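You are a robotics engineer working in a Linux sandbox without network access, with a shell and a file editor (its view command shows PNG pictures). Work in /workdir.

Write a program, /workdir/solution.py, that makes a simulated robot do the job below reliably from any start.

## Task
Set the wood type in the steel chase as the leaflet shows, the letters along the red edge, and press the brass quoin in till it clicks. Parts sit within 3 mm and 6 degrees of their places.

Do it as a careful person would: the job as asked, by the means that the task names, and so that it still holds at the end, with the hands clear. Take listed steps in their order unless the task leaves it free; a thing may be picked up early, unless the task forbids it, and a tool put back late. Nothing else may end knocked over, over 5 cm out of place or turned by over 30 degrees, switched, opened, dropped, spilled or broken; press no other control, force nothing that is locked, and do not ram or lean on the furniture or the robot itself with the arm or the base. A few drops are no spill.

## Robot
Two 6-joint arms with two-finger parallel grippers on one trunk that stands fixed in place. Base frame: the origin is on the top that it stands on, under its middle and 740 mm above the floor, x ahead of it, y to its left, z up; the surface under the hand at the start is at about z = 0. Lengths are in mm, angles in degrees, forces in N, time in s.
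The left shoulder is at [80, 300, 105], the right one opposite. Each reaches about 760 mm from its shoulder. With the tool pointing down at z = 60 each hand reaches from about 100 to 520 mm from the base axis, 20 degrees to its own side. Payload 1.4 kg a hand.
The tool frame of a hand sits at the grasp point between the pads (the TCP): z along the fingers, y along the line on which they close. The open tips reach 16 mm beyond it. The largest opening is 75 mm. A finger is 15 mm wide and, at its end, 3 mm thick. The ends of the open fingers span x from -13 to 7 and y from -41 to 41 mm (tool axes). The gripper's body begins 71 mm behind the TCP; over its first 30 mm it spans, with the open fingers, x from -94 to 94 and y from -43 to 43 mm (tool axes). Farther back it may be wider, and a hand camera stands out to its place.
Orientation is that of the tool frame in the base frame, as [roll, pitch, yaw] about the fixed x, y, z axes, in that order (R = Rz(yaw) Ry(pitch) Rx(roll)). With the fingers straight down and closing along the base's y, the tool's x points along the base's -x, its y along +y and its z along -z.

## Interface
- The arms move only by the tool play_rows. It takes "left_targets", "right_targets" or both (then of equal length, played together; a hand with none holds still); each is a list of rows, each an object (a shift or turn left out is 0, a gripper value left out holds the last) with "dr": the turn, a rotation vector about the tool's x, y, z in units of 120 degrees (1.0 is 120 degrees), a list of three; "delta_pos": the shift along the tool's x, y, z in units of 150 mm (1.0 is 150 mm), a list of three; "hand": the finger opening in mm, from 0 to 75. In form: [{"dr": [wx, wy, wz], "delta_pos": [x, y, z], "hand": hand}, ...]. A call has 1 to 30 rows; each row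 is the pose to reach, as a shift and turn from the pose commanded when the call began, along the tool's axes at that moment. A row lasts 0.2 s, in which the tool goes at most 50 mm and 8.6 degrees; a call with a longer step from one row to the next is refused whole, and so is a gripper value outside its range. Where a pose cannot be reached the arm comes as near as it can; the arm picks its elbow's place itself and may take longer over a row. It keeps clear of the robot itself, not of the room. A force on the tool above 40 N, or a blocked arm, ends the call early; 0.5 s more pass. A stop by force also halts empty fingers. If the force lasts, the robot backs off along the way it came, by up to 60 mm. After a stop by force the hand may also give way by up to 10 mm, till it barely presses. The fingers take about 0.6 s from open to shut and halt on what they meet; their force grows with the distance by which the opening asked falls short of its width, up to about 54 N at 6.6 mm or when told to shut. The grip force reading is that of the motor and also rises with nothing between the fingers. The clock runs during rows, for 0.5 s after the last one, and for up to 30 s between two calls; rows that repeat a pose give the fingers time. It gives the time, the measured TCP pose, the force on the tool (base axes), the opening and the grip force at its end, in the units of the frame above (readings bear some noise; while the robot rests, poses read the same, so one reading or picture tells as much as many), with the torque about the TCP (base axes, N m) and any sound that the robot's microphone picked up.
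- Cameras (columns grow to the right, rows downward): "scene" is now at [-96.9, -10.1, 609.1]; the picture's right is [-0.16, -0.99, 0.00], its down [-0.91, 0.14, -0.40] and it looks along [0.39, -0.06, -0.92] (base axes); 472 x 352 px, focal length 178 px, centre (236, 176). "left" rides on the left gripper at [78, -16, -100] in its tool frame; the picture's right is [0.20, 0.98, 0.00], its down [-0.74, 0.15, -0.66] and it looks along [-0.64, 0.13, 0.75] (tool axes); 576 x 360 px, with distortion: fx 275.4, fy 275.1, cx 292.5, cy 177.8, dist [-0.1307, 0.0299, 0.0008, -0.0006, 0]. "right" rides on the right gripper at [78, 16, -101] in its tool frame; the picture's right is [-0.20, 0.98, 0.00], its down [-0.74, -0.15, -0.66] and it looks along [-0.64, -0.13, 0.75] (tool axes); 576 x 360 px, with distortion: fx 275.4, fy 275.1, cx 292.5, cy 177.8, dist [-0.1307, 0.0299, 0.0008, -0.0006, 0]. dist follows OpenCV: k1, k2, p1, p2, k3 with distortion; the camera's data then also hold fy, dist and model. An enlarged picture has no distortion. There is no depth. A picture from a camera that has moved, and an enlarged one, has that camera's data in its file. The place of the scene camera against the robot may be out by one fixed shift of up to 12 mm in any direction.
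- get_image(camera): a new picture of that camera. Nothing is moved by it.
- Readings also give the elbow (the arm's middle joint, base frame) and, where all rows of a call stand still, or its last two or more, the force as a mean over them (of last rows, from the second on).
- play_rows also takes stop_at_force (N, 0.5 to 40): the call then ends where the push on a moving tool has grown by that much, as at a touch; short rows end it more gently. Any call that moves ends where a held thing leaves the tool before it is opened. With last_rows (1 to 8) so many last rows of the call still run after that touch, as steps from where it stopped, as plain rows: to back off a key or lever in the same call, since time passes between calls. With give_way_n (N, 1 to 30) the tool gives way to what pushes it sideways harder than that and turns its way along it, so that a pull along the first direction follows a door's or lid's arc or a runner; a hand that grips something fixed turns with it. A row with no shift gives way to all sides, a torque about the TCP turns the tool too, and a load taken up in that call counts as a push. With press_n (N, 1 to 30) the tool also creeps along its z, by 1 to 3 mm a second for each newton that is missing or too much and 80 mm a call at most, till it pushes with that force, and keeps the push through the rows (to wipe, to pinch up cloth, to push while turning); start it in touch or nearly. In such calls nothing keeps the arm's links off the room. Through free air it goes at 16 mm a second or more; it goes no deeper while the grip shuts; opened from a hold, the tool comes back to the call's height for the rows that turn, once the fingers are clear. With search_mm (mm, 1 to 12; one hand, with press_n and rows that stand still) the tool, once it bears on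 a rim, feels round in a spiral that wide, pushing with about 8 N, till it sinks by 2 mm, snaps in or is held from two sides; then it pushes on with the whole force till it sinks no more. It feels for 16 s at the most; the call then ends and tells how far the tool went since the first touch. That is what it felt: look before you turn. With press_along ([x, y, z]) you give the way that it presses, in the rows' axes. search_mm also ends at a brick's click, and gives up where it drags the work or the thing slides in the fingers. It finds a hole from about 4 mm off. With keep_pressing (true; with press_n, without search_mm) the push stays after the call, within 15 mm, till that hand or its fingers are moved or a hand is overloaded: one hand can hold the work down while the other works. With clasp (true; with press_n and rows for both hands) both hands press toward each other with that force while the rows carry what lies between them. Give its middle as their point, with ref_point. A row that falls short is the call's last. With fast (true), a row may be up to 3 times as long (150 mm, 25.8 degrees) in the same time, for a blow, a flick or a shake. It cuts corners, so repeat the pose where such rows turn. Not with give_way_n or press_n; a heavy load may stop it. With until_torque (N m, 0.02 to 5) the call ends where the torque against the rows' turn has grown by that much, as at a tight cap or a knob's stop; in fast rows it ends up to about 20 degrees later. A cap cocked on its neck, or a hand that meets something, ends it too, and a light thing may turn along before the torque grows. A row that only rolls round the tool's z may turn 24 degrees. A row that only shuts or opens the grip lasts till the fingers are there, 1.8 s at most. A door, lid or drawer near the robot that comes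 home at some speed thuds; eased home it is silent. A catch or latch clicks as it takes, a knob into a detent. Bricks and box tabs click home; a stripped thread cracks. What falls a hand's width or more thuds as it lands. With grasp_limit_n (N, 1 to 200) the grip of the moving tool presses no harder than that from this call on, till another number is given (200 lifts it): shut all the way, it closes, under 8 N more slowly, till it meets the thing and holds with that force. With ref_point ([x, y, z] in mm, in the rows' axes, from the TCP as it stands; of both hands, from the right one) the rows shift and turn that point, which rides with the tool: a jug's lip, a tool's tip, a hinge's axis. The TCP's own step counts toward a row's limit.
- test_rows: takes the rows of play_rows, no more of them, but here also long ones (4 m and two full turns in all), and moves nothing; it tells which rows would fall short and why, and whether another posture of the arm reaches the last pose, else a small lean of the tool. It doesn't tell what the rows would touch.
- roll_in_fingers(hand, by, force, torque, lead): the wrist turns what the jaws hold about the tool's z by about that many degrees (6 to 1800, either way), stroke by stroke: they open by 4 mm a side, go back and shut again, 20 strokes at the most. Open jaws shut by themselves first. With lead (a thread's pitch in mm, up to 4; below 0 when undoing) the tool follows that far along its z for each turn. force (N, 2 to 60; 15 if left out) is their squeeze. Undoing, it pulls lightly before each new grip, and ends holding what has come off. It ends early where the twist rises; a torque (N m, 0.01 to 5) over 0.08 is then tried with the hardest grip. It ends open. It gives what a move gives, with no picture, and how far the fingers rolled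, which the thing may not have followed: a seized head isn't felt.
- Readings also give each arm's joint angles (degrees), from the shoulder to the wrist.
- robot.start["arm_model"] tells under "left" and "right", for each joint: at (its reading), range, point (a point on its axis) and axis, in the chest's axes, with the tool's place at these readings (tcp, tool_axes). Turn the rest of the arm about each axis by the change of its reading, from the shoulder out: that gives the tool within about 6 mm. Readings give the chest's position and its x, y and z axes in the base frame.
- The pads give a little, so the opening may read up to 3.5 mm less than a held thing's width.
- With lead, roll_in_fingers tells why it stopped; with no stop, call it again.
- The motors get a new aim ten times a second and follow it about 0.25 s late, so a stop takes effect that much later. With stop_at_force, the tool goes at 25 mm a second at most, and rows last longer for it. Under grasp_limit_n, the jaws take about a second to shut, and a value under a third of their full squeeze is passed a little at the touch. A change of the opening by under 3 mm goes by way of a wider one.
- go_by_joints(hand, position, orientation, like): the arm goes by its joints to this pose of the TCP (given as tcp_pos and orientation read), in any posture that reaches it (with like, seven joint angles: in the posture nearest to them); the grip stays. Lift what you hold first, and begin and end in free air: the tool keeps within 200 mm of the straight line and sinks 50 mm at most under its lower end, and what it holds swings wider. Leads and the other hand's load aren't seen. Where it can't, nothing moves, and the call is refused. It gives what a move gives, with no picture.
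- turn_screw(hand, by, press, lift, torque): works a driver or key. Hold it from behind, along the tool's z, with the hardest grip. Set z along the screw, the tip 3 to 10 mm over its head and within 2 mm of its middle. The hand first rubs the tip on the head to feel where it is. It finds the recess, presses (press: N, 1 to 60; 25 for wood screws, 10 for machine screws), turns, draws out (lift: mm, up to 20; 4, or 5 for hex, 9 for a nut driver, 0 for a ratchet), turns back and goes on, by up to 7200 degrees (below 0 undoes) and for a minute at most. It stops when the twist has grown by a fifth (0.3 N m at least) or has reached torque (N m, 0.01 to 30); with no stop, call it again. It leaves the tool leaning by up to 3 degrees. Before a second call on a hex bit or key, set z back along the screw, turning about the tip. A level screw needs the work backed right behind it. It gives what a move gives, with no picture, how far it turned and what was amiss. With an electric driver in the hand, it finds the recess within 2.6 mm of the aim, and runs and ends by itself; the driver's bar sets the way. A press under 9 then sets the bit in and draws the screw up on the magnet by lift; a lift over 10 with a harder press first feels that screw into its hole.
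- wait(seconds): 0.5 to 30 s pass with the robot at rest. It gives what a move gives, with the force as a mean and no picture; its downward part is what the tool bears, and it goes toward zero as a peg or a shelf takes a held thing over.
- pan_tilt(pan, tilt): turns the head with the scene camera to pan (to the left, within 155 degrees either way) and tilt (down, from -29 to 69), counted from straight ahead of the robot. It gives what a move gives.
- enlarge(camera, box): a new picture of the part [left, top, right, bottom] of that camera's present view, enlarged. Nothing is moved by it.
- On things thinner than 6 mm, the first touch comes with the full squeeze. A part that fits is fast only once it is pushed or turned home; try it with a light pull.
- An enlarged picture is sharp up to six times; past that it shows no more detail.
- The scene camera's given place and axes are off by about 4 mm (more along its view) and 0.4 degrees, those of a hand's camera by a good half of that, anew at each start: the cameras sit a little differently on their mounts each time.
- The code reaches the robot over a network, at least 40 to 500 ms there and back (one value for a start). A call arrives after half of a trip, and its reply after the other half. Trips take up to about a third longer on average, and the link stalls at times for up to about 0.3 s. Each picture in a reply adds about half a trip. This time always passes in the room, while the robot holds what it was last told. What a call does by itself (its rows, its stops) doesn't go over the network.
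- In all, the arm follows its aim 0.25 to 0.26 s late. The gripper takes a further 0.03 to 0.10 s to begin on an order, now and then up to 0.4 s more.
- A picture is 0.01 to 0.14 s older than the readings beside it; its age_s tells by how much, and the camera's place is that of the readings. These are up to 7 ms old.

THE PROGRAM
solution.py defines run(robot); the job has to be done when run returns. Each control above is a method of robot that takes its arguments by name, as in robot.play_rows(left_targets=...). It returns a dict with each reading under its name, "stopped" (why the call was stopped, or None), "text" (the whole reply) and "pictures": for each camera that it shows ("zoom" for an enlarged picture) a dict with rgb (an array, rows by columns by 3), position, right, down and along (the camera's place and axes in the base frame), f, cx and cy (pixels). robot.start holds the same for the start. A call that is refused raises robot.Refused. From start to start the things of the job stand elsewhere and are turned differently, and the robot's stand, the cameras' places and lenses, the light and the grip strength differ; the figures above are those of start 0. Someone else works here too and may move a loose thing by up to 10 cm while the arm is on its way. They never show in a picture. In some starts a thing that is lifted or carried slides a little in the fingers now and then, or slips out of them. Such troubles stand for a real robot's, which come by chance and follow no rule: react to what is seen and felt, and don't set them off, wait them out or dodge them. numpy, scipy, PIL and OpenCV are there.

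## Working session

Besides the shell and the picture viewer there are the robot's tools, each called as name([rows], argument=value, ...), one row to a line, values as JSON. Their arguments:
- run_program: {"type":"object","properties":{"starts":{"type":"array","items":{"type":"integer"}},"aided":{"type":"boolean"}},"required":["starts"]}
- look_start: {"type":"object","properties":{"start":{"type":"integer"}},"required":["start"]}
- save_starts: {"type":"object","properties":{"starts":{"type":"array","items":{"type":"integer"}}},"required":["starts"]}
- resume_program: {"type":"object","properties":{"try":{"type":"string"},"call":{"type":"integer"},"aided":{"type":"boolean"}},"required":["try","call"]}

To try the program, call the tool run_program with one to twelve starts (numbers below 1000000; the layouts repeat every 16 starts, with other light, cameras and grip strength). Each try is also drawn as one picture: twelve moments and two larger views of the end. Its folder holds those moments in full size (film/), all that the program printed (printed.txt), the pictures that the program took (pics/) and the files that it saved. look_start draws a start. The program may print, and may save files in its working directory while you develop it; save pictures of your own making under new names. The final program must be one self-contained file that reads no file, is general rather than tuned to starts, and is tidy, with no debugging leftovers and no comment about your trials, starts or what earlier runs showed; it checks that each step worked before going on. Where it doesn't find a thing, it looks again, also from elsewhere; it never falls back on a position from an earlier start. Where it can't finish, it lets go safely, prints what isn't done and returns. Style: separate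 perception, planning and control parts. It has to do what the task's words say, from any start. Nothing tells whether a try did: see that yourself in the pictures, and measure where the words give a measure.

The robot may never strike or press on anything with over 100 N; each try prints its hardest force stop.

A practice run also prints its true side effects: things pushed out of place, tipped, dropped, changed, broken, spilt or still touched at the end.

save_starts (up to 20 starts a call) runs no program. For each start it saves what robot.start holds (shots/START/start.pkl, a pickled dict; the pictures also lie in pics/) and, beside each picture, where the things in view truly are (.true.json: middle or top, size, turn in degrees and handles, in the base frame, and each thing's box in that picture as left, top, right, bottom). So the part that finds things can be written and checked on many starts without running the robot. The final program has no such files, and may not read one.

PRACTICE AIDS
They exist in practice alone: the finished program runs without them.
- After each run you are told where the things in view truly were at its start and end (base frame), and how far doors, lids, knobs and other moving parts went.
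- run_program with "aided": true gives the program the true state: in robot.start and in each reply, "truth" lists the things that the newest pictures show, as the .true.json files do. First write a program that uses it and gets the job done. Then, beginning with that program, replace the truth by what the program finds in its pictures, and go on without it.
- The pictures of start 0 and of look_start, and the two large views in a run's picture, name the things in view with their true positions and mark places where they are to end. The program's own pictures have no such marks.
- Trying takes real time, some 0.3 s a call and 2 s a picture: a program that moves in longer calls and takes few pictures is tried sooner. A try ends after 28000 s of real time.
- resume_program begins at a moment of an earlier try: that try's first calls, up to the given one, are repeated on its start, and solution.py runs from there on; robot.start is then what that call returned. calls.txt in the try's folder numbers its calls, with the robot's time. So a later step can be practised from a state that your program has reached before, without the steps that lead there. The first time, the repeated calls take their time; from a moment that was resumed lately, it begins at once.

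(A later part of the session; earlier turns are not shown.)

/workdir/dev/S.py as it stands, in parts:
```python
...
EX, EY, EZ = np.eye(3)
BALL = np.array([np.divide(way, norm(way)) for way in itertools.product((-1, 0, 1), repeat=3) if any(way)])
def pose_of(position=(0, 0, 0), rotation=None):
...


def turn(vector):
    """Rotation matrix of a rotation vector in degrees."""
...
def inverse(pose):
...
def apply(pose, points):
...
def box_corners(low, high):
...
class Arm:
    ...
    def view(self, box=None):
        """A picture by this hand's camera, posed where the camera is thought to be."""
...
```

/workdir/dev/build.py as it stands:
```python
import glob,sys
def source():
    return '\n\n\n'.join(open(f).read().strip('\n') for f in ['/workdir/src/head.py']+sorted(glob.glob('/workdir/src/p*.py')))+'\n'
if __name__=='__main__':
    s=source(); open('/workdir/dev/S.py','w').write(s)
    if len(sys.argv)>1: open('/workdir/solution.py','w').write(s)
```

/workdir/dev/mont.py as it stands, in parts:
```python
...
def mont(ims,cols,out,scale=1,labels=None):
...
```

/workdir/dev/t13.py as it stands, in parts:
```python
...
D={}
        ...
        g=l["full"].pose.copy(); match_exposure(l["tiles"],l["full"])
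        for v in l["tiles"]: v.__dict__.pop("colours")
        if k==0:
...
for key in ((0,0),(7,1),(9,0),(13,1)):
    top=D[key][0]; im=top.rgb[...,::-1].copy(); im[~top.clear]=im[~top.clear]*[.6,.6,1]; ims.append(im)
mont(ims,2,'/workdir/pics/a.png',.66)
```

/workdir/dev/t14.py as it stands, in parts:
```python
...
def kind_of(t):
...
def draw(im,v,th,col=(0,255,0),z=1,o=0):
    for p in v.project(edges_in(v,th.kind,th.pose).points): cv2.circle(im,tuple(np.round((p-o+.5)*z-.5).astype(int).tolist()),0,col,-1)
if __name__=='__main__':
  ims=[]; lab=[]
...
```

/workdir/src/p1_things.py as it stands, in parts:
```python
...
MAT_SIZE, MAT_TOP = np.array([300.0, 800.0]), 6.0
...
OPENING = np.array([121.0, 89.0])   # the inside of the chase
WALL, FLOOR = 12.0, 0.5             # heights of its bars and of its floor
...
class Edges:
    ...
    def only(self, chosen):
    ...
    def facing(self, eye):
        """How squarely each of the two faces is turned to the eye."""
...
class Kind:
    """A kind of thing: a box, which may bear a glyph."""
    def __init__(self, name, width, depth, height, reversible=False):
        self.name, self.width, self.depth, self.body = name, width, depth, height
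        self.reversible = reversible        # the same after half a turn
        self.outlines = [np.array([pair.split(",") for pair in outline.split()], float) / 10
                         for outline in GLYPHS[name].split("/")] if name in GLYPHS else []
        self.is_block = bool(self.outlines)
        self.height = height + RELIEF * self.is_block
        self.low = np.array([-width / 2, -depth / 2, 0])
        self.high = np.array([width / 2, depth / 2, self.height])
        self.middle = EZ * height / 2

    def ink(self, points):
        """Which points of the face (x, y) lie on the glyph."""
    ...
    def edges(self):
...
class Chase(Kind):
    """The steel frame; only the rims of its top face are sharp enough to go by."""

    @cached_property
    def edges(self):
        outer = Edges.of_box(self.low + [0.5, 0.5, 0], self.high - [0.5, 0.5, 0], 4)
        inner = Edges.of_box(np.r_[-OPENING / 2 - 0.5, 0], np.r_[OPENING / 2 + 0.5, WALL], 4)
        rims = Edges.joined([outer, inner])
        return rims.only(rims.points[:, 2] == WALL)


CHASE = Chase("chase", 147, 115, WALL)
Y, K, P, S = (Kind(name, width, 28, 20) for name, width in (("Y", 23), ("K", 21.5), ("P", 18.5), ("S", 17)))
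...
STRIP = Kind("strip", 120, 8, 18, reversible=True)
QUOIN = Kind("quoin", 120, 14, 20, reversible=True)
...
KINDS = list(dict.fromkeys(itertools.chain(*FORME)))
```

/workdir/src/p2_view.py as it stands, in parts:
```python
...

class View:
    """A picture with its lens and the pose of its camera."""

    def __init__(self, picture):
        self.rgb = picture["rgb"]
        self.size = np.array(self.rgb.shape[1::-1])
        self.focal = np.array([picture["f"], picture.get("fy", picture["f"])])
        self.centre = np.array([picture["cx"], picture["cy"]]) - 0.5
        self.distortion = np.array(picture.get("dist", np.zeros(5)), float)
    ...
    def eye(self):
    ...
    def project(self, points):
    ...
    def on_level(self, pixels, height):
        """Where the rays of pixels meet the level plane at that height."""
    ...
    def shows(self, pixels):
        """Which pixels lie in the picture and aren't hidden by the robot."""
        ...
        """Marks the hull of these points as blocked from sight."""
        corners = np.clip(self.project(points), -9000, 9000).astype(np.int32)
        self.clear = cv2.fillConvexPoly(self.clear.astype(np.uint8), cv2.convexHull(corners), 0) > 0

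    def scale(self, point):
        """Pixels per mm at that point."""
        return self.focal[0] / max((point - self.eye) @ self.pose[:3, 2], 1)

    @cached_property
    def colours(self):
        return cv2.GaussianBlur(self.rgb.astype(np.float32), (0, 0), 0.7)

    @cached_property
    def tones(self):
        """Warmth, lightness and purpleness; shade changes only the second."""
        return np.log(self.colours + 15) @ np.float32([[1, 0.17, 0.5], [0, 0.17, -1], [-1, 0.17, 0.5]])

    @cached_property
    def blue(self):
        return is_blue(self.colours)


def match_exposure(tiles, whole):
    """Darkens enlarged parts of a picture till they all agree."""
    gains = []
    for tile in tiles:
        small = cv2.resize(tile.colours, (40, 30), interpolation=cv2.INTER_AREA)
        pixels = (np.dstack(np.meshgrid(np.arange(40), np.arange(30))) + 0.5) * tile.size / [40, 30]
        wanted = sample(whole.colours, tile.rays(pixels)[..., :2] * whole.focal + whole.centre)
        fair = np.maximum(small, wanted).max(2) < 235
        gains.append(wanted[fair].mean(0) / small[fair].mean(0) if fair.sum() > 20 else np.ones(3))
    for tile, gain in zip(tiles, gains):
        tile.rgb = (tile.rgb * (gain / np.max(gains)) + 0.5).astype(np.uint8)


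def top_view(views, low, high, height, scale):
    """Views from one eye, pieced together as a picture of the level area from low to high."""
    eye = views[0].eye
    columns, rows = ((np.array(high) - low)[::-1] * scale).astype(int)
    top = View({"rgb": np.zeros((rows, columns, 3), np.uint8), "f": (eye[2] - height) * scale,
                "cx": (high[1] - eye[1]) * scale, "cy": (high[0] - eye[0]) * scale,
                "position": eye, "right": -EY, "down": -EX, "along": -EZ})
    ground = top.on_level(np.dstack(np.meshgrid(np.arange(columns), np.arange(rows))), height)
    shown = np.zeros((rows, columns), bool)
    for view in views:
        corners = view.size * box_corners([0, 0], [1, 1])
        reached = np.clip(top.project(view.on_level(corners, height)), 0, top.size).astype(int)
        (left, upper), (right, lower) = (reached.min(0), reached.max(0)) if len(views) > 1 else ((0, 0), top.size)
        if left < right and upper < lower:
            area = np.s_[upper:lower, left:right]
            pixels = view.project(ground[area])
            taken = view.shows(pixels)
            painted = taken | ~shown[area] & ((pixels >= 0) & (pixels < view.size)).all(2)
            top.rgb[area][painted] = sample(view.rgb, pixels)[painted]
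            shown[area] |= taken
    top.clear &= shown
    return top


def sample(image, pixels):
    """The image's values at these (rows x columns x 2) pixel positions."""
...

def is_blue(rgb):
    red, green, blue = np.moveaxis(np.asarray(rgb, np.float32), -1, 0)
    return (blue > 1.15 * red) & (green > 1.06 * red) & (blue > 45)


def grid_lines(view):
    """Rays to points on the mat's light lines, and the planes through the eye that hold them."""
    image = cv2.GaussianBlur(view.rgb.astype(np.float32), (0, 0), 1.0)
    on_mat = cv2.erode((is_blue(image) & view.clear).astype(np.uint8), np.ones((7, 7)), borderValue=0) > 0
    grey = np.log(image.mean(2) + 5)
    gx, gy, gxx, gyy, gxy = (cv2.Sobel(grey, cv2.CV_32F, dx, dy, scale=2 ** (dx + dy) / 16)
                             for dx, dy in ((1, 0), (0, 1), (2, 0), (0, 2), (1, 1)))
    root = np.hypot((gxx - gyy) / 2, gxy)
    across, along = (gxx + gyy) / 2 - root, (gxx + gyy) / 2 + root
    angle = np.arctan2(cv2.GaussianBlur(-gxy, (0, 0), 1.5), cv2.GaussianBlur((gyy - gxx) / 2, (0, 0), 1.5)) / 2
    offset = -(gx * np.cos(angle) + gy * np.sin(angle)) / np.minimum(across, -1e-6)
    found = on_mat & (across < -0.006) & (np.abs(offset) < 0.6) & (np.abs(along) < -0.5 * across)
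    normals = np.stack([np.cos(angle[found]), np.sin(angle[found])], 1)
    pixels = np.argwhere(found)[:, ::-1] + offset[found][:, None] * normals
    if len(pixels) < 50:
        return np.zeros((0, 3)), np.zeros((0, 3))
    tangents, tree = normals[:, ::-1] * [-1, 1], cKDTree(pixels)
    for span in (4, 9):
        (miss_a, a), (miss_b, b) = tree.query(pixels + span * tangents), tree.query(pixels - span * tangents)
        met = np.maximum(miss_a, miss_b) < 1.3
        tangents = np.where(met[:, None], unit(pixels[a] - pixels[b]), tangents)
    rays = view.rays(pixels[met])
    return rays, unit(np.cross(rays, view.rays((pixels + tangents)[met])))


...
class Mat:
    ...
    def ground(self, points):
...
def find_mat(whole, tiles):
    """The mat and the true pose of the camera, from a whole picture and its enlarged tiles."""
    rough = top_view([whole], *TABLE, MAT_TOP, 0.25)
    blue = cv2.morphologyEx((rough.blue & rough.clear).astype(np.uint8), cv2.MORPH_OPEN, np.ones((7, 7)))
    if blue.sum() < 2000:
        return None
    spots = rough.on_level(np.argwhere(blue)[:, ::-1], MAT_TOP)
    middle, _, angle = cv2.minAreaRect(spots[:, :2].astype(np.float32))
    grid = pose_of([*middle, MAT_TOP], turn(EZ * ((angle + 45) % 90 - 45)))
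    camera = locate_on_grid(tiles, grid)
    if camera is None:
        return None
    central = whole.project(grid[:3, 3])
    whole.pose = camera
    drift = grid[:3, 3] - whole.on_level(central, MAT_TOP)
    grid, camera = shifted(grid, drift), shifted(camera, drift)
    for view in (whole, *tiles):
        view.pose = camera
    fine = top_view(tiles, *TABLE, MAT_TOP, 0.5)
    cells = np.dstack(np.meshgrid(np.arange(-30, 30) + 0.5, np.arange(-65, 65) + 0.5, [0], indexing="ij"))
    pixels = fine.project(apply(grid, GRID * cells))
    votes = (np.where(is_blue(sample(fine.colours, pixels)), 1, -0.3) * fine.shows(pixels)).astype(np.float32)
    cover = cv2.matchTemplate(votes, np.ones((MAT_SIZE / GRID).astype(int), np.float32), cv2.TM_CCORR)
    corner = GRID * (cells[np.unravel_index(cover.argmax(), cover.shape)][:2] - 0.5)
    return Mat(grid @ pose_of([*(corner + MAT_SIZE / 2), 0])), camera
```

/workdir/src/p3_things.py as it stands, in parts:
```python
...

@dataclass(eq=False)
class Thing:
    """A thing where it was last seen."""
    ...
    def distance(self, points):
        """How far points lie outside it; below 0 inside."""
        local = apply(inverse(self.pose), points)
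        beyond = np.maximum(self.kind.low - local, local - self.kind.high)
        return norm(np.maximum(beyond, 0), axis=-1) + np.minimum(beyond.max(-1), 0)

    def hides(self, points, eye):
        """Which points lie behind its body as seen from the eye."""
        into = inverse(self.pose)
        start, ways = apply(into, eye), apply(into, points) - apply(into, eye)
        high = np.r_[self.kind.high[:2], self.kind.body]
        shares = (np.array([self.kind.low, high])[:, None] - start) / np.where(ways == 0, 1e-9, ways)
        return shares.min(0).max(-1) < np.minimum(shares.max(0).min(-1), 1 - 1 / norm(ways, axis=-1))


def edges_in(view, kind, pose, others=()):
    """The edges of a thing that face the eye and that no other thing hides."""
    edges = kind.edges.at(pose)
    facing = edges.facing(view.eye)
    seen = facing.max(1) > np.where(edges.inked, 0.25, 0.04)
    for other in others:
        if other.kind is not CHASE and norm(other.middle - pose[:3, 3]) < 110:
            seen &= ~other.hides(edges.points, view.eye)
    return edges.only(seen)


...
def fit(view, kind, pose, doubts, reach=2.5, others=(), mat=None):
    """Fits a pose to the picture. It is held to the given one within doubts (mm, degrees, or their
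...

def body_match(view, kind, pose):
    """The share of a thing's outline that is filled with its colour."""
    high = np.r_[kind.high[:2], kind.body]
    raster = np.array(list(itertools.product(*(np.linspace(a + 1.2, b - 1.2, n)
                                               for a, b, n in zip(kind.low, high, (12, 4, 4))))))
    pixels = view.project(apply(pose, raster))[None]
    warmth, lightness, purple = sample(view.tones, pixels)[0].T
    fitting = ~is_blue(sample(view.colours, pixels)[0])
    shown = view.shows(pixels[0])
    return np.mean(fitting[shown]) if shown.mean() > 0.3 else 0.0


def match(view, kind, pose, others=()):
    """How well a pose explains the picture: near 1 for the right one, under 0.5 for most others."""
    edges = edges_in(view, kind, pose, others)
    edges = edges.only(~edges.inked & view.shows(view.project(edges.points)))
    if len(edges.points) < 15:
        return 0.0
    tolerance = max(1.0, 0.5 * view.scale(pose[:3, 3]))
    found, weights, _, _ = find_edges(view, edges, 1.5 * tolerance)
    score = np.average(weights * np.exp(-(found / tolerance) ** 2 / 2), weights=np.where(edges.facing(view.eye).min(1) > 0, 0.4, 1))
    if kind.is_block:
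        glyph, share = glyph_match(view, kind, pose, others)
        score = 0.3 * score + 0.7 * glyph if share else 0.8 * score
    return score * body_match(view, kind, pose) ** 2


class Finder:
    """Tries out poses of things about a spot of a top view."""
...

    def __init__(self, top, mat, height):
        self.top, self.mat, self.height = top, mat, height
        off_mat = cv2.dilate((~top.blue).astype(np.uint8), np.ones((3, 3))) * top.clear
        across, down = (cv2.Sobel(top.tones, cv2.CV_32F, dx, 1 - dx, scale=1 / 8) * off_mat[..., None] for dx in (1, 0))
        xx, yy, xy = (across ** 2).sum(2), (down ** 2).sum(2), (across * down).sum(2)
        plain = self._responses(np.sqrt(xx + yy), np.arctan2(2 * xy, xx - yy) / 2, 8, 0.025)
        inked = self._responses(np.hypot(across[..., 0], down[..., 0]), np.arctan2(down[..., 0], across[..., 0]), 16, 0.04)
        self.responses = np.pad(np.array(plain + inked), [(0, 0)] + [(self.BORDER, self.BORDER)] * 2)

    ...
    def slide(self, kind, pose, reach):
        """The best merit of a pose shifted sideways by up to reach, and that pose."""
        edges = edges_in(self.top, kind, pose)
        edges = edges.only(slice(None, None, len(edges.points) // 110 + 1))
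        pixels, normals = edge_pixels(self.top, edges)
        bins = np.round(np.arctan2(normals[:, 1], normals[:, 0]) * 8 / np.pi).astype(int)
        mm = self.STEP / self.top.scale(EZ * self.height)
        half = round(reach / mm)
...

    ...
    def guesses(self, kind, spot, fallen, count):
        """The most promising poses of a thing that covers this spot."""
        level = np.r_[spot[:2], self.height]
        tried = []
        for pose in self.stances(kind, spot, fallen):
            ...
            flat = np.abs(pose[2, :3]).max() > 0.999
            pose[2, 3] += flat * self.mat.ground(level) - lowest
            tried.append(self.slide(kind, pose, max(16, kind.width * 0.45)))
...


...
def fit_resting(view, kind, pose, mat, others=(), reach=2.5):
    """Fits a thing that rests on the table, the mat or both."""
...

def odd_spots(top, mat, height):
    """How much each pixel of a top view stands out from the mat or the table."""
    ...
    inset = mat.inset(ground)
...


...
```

```bash
cd /workdir; python3 - <<'E'
s=open('/workdir/src/p2_view.py').read()
a=s.index('    @cached_property\n    def tones'); b=s.index('def match_exposure')
s=s[:a]+'''    @cached_property
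    def tones(self):
        """Warmth, lightness and purpleness, with the colour cast judged by the mat and taken out."""
        tones = np.log(self.colours + 15) @ np.float32([[1, 0.17, 0.5], [0, 0.17, -1], [-1, 0.17, 0.5]])
        few = tones[::3, ::3].reshape(-1, 3)
        cool = few[(few[:, 0] < -0.12) & (few[:, 1] > 2.1)]
        if len(cool) > 0.02 * len(few):
            tones -= np.float32((np.median(cool, 0) - MAT_TONE) * [1, 0, 1])
        return tones

    @cached_property
    def blue(self):
        return is_blue(self.tones)


'''+s[b:]
a=s.index('def is_blue'); b=s.index('def grid_lines')
s=s[:a]+'''def is_blue(tones):
    return tones[..., 0] < MAT_TONE[0] / 2


'''+s[b:]
s=s.replace("(is_blue(image) & view.clear)","(view.blue & view.clear)").replace("is_blue(sample(fine.colours, pixels))","is_blue(sample(fine.tones, pixels))")
s=s.replace("tile.rgb = (tile.rgb * (gain / np.max(gains)) + 0.5).astype(np.uint8)","tile.rgb = tile.rgb * np.float32(gain)").replace('np.zeros((rows, columns, 3), np.uint8), "f"','np.zeros((rows, columns, 3), np.float32), "f"')
s=s.replace('"""Darkens enlarged parts of a picture till they all agree."""\n    gains = []\n','"""Gives enlarged parts of a picture the exposure of the whole."""\n').replace("small = cv2.resize(tile.colours,","small = cv2.resize(tile.rgb,")
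s=s.replace('''        gains.append(wanted[fair].mean(0) / small[fair].mean(0) if fair.sum() > 20 else np.ones(3))
    for tile, gain in zip(tiles, gains):
        tile.rgb = tile.rgb * np.float32(gain)''','''        if fair.sum() > 20:
            tile.rgb = tile.rgb * np.float32(wanted[fair].mean(0) / small[fair].mean(0))''')
s=s.replace("class View:","MAT_TONE = np.array([-0.4, 2.5, 0.0])\n\n\nclass View:")
open('/workdir/src/p2_view.py','w').write(s)
s=open('/workdir/src/p3_things.py').read()
s=s.replace('''    warmth, lightness, purple = sample(view.tones, pixels)[0].T
    fitting = ~is_blue(sample(view.colours, pixels)[0])
    shown = view.shows(pixels[0])
    return np.mean(fitting[shown]) if shown.mean() > 0.3 else 0.0
''','''    shown = view.shows(pixels[0]) & unhidden(view, points, others)
    warmth, _, purple = sample(view.tones, pixels)[0][shown].T
    if kind is STRIP:
        fitting = (purple + 0.06 * warmth > 0) & (warmth > 0.1) & (purple < 0.25)
    elif kind is QUOIN:
        fitting = (purple + 0.2 * warmth < 0.02) & (warmth > -0.2)
    else:
        fitting = (warmth > -0.2) & ((purple > -0.26) & (purple < 0.25) | (kind is CHASE))
    return min(fitting.mean() / 0.9, 1) if shown.mean() > 0.25 else 0.0
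''').replace("    pixels = view.project(apply(pose, raster))[None]\n","    points = apply(pose, raster)\n    pixels = view.project(points)[None]\n").replace("def body_match(view, kind, pose):","def body_match(view, kind, pose, others):").replace("body_match(view, kind, pose) ** 2","body_match(view, kind, pose, others) ** 2")
s=s.replace('''    facing = edges.facing(view.eye)
    seen = facing.max(1) > np.where(edges.inked, 0.25, 0.04)
    for other in others:
        if other.kind is not CHASE and norm(other.middle - pose[:3, 3]) < 110:
            seen &= ~other.hides(edges.points, view.eye)
    return edges.only(seen)
''','''    turned_to = edges.facing(view.eye).max(1) > np.where(edges.inked, 0.25, 0.04)
    return edges.only(turned_to & unhidden(view, edges.points, others))
''').replace('''def edges_in(''','''def unhidden(view, points, others):
    """Which points none of these things hides."""
    seen = np.ones(len(points), bool)
    for other in others:
        if norm(other.middle - points.mean(0)) < other.kind.width / 2 + np.ptp(points, axis=0).max() / 2 + 45:
            for low, high in other.kind.solids:
                seen &= ~is_behind(apply(inverse(other.pose), view.eye), apply(inverse(other.pose), points), low, high)
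    return seen


def edges_in(''')
a=s.index('    def hides'); b=s.index('def unhidden')
s=s[:a]+'''
def is_behind(eye, points, low, high):
    """Which points lie behind a box as seen from the eye."""
    ways = points - eye
    shares = (np.array([low, high])[:, None] - eye) / np.where(ways == 0, 1e-9, ways)
    return shares.min(0).max(-1) < np.minimum(shares.max(0).min(-1), 1 - 0.7 / norm(ways, axis=-1))


'''+s[b:]
s=s.replace('''    for other in others:
        if other.kind is not CHASE and norm(other.middle - pose[:3, 3]) < 70:
            used &= ~other.hides(world.reshape(-1, 3), view.eye).reshape(used.shape)
''','''    used &= unhidden(view, world.reshape(-1, 3), others).reshape(used.shape)
''')
s=s.replace('''        beyond = np.maximum(self.kind.low - local, local - self.kind.high)
        return norm(np.maximum(beyond, 0), axis=-1) + np.minimum(beyond.max(-1), 0)
''','''        beyond = np.array([np.maximum(low - local, local - high) for low, high in self.kind.solids])
        return (norm(np.maximum(beyond, 0), axis=-1) + np.minimum(beyond.max(-1), 0)).min(0)
''')
a=s.index('def odd_spots')
s=s[:a]+'''def odd_spots(top, mat):
    """Which pixels of a top view stand out from the mat or the table."""
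    inset = mat.inset(top.on_level(np.dstack(np.meshgrid(*map(np.arange, top.size))), MAT_TOP))
    table = (inset < -4) & top.clear & (top.tones[..., 0] > 0.25)
    odd = (inset > 1.5) & ~top.blue
    if table.sum() > 500:
        departure = norm((top.tones - np.median(top.tones[table], 0)) / [0.22, 0.2, 0.07], axis=2)
        sharp = norm(cv2.morphologyEx(top.tones, cv2.MORPH_GRADIENT, np.ones((3, 3))), axis=2) > 0.1
        odd |= (inset < -2.5) & (departure > 1) & (cv2.dilate(np.uint8(sharp & (inset < -4)), np.ones((13, 13))) > 0)
    return cv2.morphologyEx(np.uint8(odd & top.clear), cv2.MORPH_OPEN, np.ones((3, 3)))


def identify(finder, view, spot, kinds, others):
    """The thing that best explains what lies at a spot."""
    found = []
    for fallen in (False, True):
        for kind in kinds:
            found += [fit_resting(view, kind, pose, finder.mat, others) for pose in finder.guesses(kind, spot, fallen, 2)]
        best = max(found, key=lambda thing: thing.score)
        if not 0.2 < best.score < 0.6:
            break
    return best


def find_parts(top, view, mat, kinds, known, fixtures):
    """The parts in a top view that aren't known yet; they are measured in the view it was made of."""
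    finder, odd, found = Finder(top, mat), odd_spots(top, mat), []
    scale = top.scale(EZ * LEVEL)

    def strike_out(points, margin):
        hull = cv2.convexHull(np.clip(top.project(points), -9000, 9000).astype(np.int32))
        cv2.fillConvexPoly(odd, hull, 0)
        cv2.polylines(odd, [hull], True, 0, round(2 * margin * scale))

    for thing in (*known, *fixtures):
        for low, high in thing.kind.solids:
            strike_out(apply(thing.pose, box_corners(low, high)), 3)
    for _ in range(30):
        mass = cv2.GaussianBlur(odd.astype(np.float32), (0, 0), 6 * scale)
        if mass.max() < 0.17:
            break
        spot = top.on_level(np.unravel_index(mass.argmax(), mass.shape)[::-1], LEVEL)
        best = identify(finder, view, spot, kinds, [*known, *found])
        if best.score > 0.4 and all(other.distance(best.middle) > 1 for other in (*known, *found)):
            found.append(best)
            strike_out(best.corners, 5)
        strike_out(spot + 8 * BALL, 3)
    return found


def find_chase(top):
    """The chase, found by its red edge."""
    red = np.uint8((top.tones[..., 2] > 0.3) & top.clear)
    found = []
    for outline in cv2.findContours(red, cv2.RETR_EXTERNAL, cv2.CHAIN_APPROX_NONE)[0]:
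        middle, sides, angle = cv2.minAreaRect(top.on_level(outline[:, 0], MAT_TOP + WALL)[:, :2].astype(np.float32))
        if max(sides) > 100:
            for yaw in angle + 90 * (sides[1] > sides[0]) + np.array([0, 180]):
                pose = pose_of([*middle, MAT_TOP], turn(EZ * yaw)) @ pose_of(-EY * (OPENING[1] / 2 + 5.5))
                found.append(fit(top, CHASE, pose, [20, 20, 0.01, 0.01, 0.01, 20], 3))
    return max((chase for chase in found if chase.score > 0.45), key=lambda chase: chase.score, default=None)
'''
s=s.replace("def __init__(self, top, mat, height):\n        self.top, self.mat, self.height = top, mat, height","def __init__(self, top, mat):\n        self.top, self.mat = top, mat").replace("self.top.scale(EZ * self.height)","self.top.scale(EZ * LEVEL)").replace("        level = np.r_[spot[:2], self.height]\n","").replace("self.mat.ground(level)","self.mat.ground(spot)")
s=s.replace("@dataclass(eq=False)\nclass Thing:","LEVEL = 20      # the height at which top views show things where they are\n\n\n@dataclass(eq=False)\nclass Thing:")
open('/workdir/src/p3_things.py','w').write(s)
s=open('/workdir/src/p1_things.py').read()
s=s.replace("        self.middle = EZ * height / 2\n","        self.middle = EZ * height / 2\n        self.solids = [(self.low, np.r_[self.high[:2], height])]\n")
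s=s.replace('''to go by."""

''','''to go by."""

    def __init__(self, width, depth):
        super().__init__("chase", width, depth, WALL)
        (left, near, _), (right, far, _), (x, y) = self.low, self.high, OPENING / 2
        self.solids = [(np.array([a, b, 0]), np.array([c, d, WALL])) for a, b, c, d in (
            (left, near, -x, far), (x, near, right, far), (left, near, right, -y), (left, y, right, far))]

''').replace('Chase("chase", 147, 115, WALL)','Chase(147, 115)')
open('/workdir/src/p1_things.py','w').write(s)
E
sed -i 's/        for v in l\["tiles"\]: v.__dict__.pop("colours")//; s/im=top.rgb\[...,::-1\].copy()/im=np.clip(top.rgb[...,::-1],0,255).astype(np.uint8)/' dev/t13.py
python3 dev/build.py; python3 dev/t13.py | cut -c1-24 | tr '\n' ' '
cat > dev/t17.py <<'E'
from t14 import *
def report(found,T,G,top):
    left=list(found)
    for t in T:
        k=kind_of(t)
        if not k: continue
        c=apply(G,t['centre']); near=[f for f in found if norm((apply(f.pose,EZ*f.kind.height/2)-c)[:2])<12]
        if not near:
            if top is None or top.shows(top.project(c)): print('   MISS',k.name,t['centre'],t['tilt'])
            continue
        b=near[0]; left.remove(b); yaw=np.degrees(np.arctan2(b.pose[1,0],b.pose[0,0])); per=180 if k.reversible or k is S else 360
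        e=(apply(b.pose,EZ*b.kind.height/2)-c); dy=(yaw-t['yaw']+per/2)%per-per/2
        if b.kind.name!=k.name or norm(e)>2 or abs(dy)>4 or abs(b.tilt-t['tilt'])>4 or b.score<.6: print('   ',k.name,t['tilt'],'->',b.kind.name,round(b.score,2),e.round(1),round(dy),round(b.tilt))
    for b in left: print('   FALSE',b.kind.name,round(b.score,2),b.middle.round(),round(b.tilt))
if __name__=='__main__':
  for key in [k for k in D if k[1]==0]:
    top,mat,T,B=D[key]; t0=time.time(); G=mat.pose@inverse(B); ch=find_chase(top)
    fx=[Thing(Kind('p',100,230,3),G@pose_of([60,y,0])) for y in (-300,300)]+[Thing(Kind('p',110,110,30),G),Thing(Kind('l',60,460,30),G@pose_of([510,B[1,3],0]))]
    found=find_parts(top,top,mat,KINDS,[ch],fx)
    print(key,len(found),f'{time.time()-t0:.1f}s chase',(apply(inverse(mat.pose),ch.pose[:3,3])).round(2),round(ch.score,2)); report(found,T,G,top)
E
cd dev; python3 t17.py
```

```text
0 [-4.39 -2.62  3.  ] 0. 1 [ 2.98 -4.51  3.  ] 0. 4 [  2.05 -13.43   3.  ] 6 [-2.63 -3.97  3.  ] 0. 7 [-2.71  7.85  3.  ] 0. 8 [-3.98 -1.27  3.  ] 0. 9 [-2.    6.29  3.  ] 0. 10 [ -2.09 -12.29   3.   13 [18.96 -1.55  3.  ] 0 15 [ 1.3  10.94  3.  ] - (0, 0) 13 22.0s chase [-50.7    0.07   0.  ] 0.53
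   MISS O [112.0, -38.0, 12.0] 0
   MISS strip [340.0, -438.0, 15.0] 0
    quoin 0 -> quoin 0.56 [1.9 1.  0.5] 0 5
   FALSE word 0.52 [ 482. -376.   24.] 151
   FALSE S 0.46 [429. 371.   9.] 90
   FALSE Y 0.5 [469. 357.  10.] 0
(1, 0) 8 21.8s chase [-50.76   0.75   0.  ] 0.46
    strip 0 -> strip 0.59 [0.  0.3 0. ] 0 0
(4, 0) 12 20.5s chase [-50.58  -0.32  -0.  ] 0.61
    word 0 -> word 0.56 [ 0.5  0.1 -0.5] 0 0
    quoin 0 -> quoin 0.42 [-1.9  1.2  0. ] 4 0
(6, 0) 13 21.8s chase [-50.65   0.12   0.  ] 0.56
    bat 0 -> P 0.57 [-4.4 -4.3 -2.7] -152 90
    quoin 0 -> quoin 0.57 [-0.1 -0.1  0. ] -1 0
   FALSE word 0.41 [ 474. -374.   24.] 33
   FALSE P 0.45 [471. 360.  10.] 0
(7, 0) 9 23.1s chase [-50.66  -0.46  -0.  ] 0.54
    word 0 -> word 0.58 [-1.4 -1.2 -0.5] 1 180
    quoin 0 -> quoin 0.58 [-0.2 -0.2  0. ] 0 0
(8, 0) 8 20.8s chase [-50.57  -0.49  -0.  ] 0.56
    quoin 0 -> quoin 0.58 [-0.1 -0.   0. ] 0 0
    S 20 -> P 0.64 [-0.1  0.6  0.2] 0 20
(9, 0) 12 19.5s chase [-50.72   0.24   0.  ] 0.54
   MISS S [143.0, -231.0, 9.0] 90
   FALSE quoin 0.41 [ 456. -363.   13.] 90
(10, 0) 9 19.5s chase [-50.61   0.8    0.  ] 0.49
    strip 0 -> strip 0.6 [0.1 0.  0. ] 0 0
    quoin 0 -> quoin 0.56 [ 0.2 -0.2  0. ] 0 0
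(13, 0) 12 20.1s chase [-50.73   0.04   0.  ] 0.55
   MISS Y [125.0, 36.0, 12.0] 0
    quoin 0 -> quoin 0.47 [ 6.5  2.6 -3. ] 0 90
   FALSE word 0.53 [ 492. -379.   22.] 155
(15, 0) 13 22.1s chase [-50.63  -0.09   0.  ] 0.57
   MISS bat [131.0, 12.0, 12.0] 0
    strip 0 -> strip 0.6 [ 0.1 -0.3 -0. ] -1 0
    quoin 0 -> quoin 0.56 [-0.3 -0.1 -0. ] -1 0
   FALSE K 0.45 [ 402. -355.   17.] 90
   FALSE K 0.45 [ 424. -359.   17.] 90
```

```bash
cd /workdir; cat > dev/t18.py <<'E'
from t14 import *
import S as M
ims=[]
def show(v,th,half=60,z=4):
    c=np.round(v.project(th.middle)).astype(int); im=cv2.getRectSubPix(np.clip(v.rgb[...,::-1],0,255).astype(np.uint8),(2*half+1,2*half+1),tuple(map(float,c))); im=cv2.resize(im,None,fx=z,fy=z,interpolation=cv2.INTER_CUBIC)
    draw(im,v,th,z=z,o=c-half); return im
if __name__=='__main__':
  for s,name in ((0,'quoin'),(4,'quoin'),(13,'quoin'),(10,'strip'),(0,'chase'),(8,'letter s'),(7,'word'),(9,'letter s')):
    top,mat,T,B=D[s,0]; G=mat.pose@inverse(B); t=[t for t in T if name in t['name']][0]; k=kind_of(t) or CHASE
    P=G@pose_of(np.array(t['centre'])-EZ*k.height/2,turn(EZ*t['yaw']))
    if t['tilt']>10: P=Finder(top,mat).guesses(k,P[:3,3],t['tilt']>50,1)[0]
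    th=fit_resting(top,k,P,mat); print(s,name,round(th.score,2),round(body_match(top,k,th.pose,[]),2)); ims.append(show(top,th,*((120,2) if k.width>100 else (40,6))))
  mont(ims,4,'/workdir/pics/a.png',1)
E
cd dev; python3 t18.py
```

```text
0 quoin 0.52 1
4 quoin 0.5 1
13 quoin 0.56 1
10 strip 0.59 1
0 chase 0.53 0.9
8 letter s 0.64 1
7 word 0.47 1
9 letter s 0.47 1
```

View /workdir/pics/a.png

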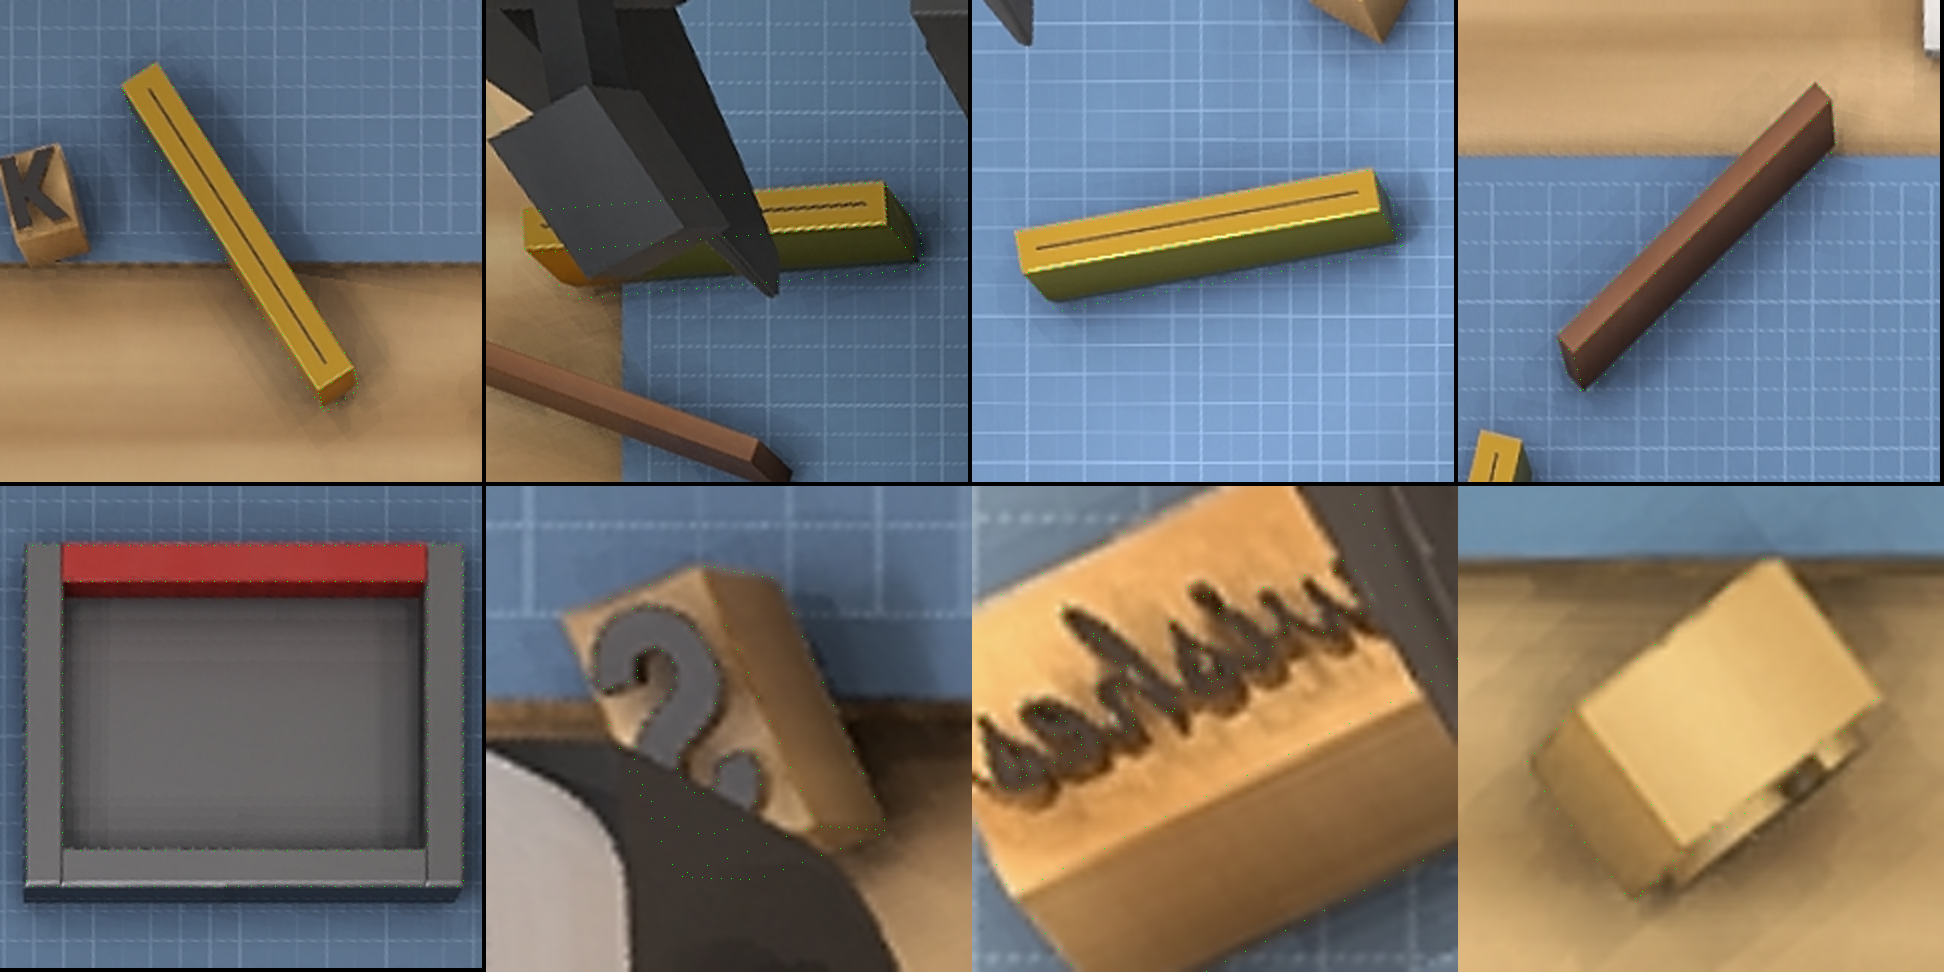

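```bash
cd /workdir; sed -i 's/tolist()),0,col,-1)/tolist()),1,col,-1)/' dev/t14.py; cat > dev/t19.py <<'E'
from t14 import *
O=pickle.load(open('/workdir/dev/meas.pkl','rb')); t,P,V=O[32]; ims=[]
for v in V[1:]:
    print(apply(inverse(P),v.eye))
    for x in (-45,45):
        c=np.round(v.project(apply(P,[x,0,10]))).astype(int); im=cv2.resize(cv2.getRectSubPix(v.rgb[...,::-1].copy(),(121,121),tuple(map(float,c))),None,fx=4,fy=4,interpolation=cv2.INTER_CUBIC)
        draw(im,v,Thing(QUOIN,P),(0,0,255),z=4,o=c-60); ims.append(im)
for s in (13,7):
    top,mat,T,B=D[s,0]; G=mat.pose@inverse(B); t=[t for t in T if 'quoin' in t['name']][0]
    P=fit_resting(top,QUOIN,G@pose_of(np.array(t['centre'])-EZ*10,turn(EZ*t['yaw'])),mat).pose; print(apply(inverse(P),top.eye))
    for x in (-45,45):
        c=np.round(top.project(apply(P,[x,0,10]))).astype(int); im=cv2.resize(cv2.getRectSubPix(np.clip(top.rgb[...,::-1],0,255).astype(np.uint8),(81,81),tuple(map(float,c))),None,fx=6,fy=6,interpolation=cv2.INTER_CUBIC)
        draw(im,top,Thing(QUOIN,P),(0,0,255),z=6,o=c-40); ims.append(im)
mont(ims,4,'/workdir/pics/a.png',.9)
E
cd dev; python3 t19.py
```

```text
[ 24.43  72.16 213.64]
[ 13.62 -81.99 212.66]
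[-205.07  425.9   598.6 ]
[ 78.38 506.84 613.16]
```

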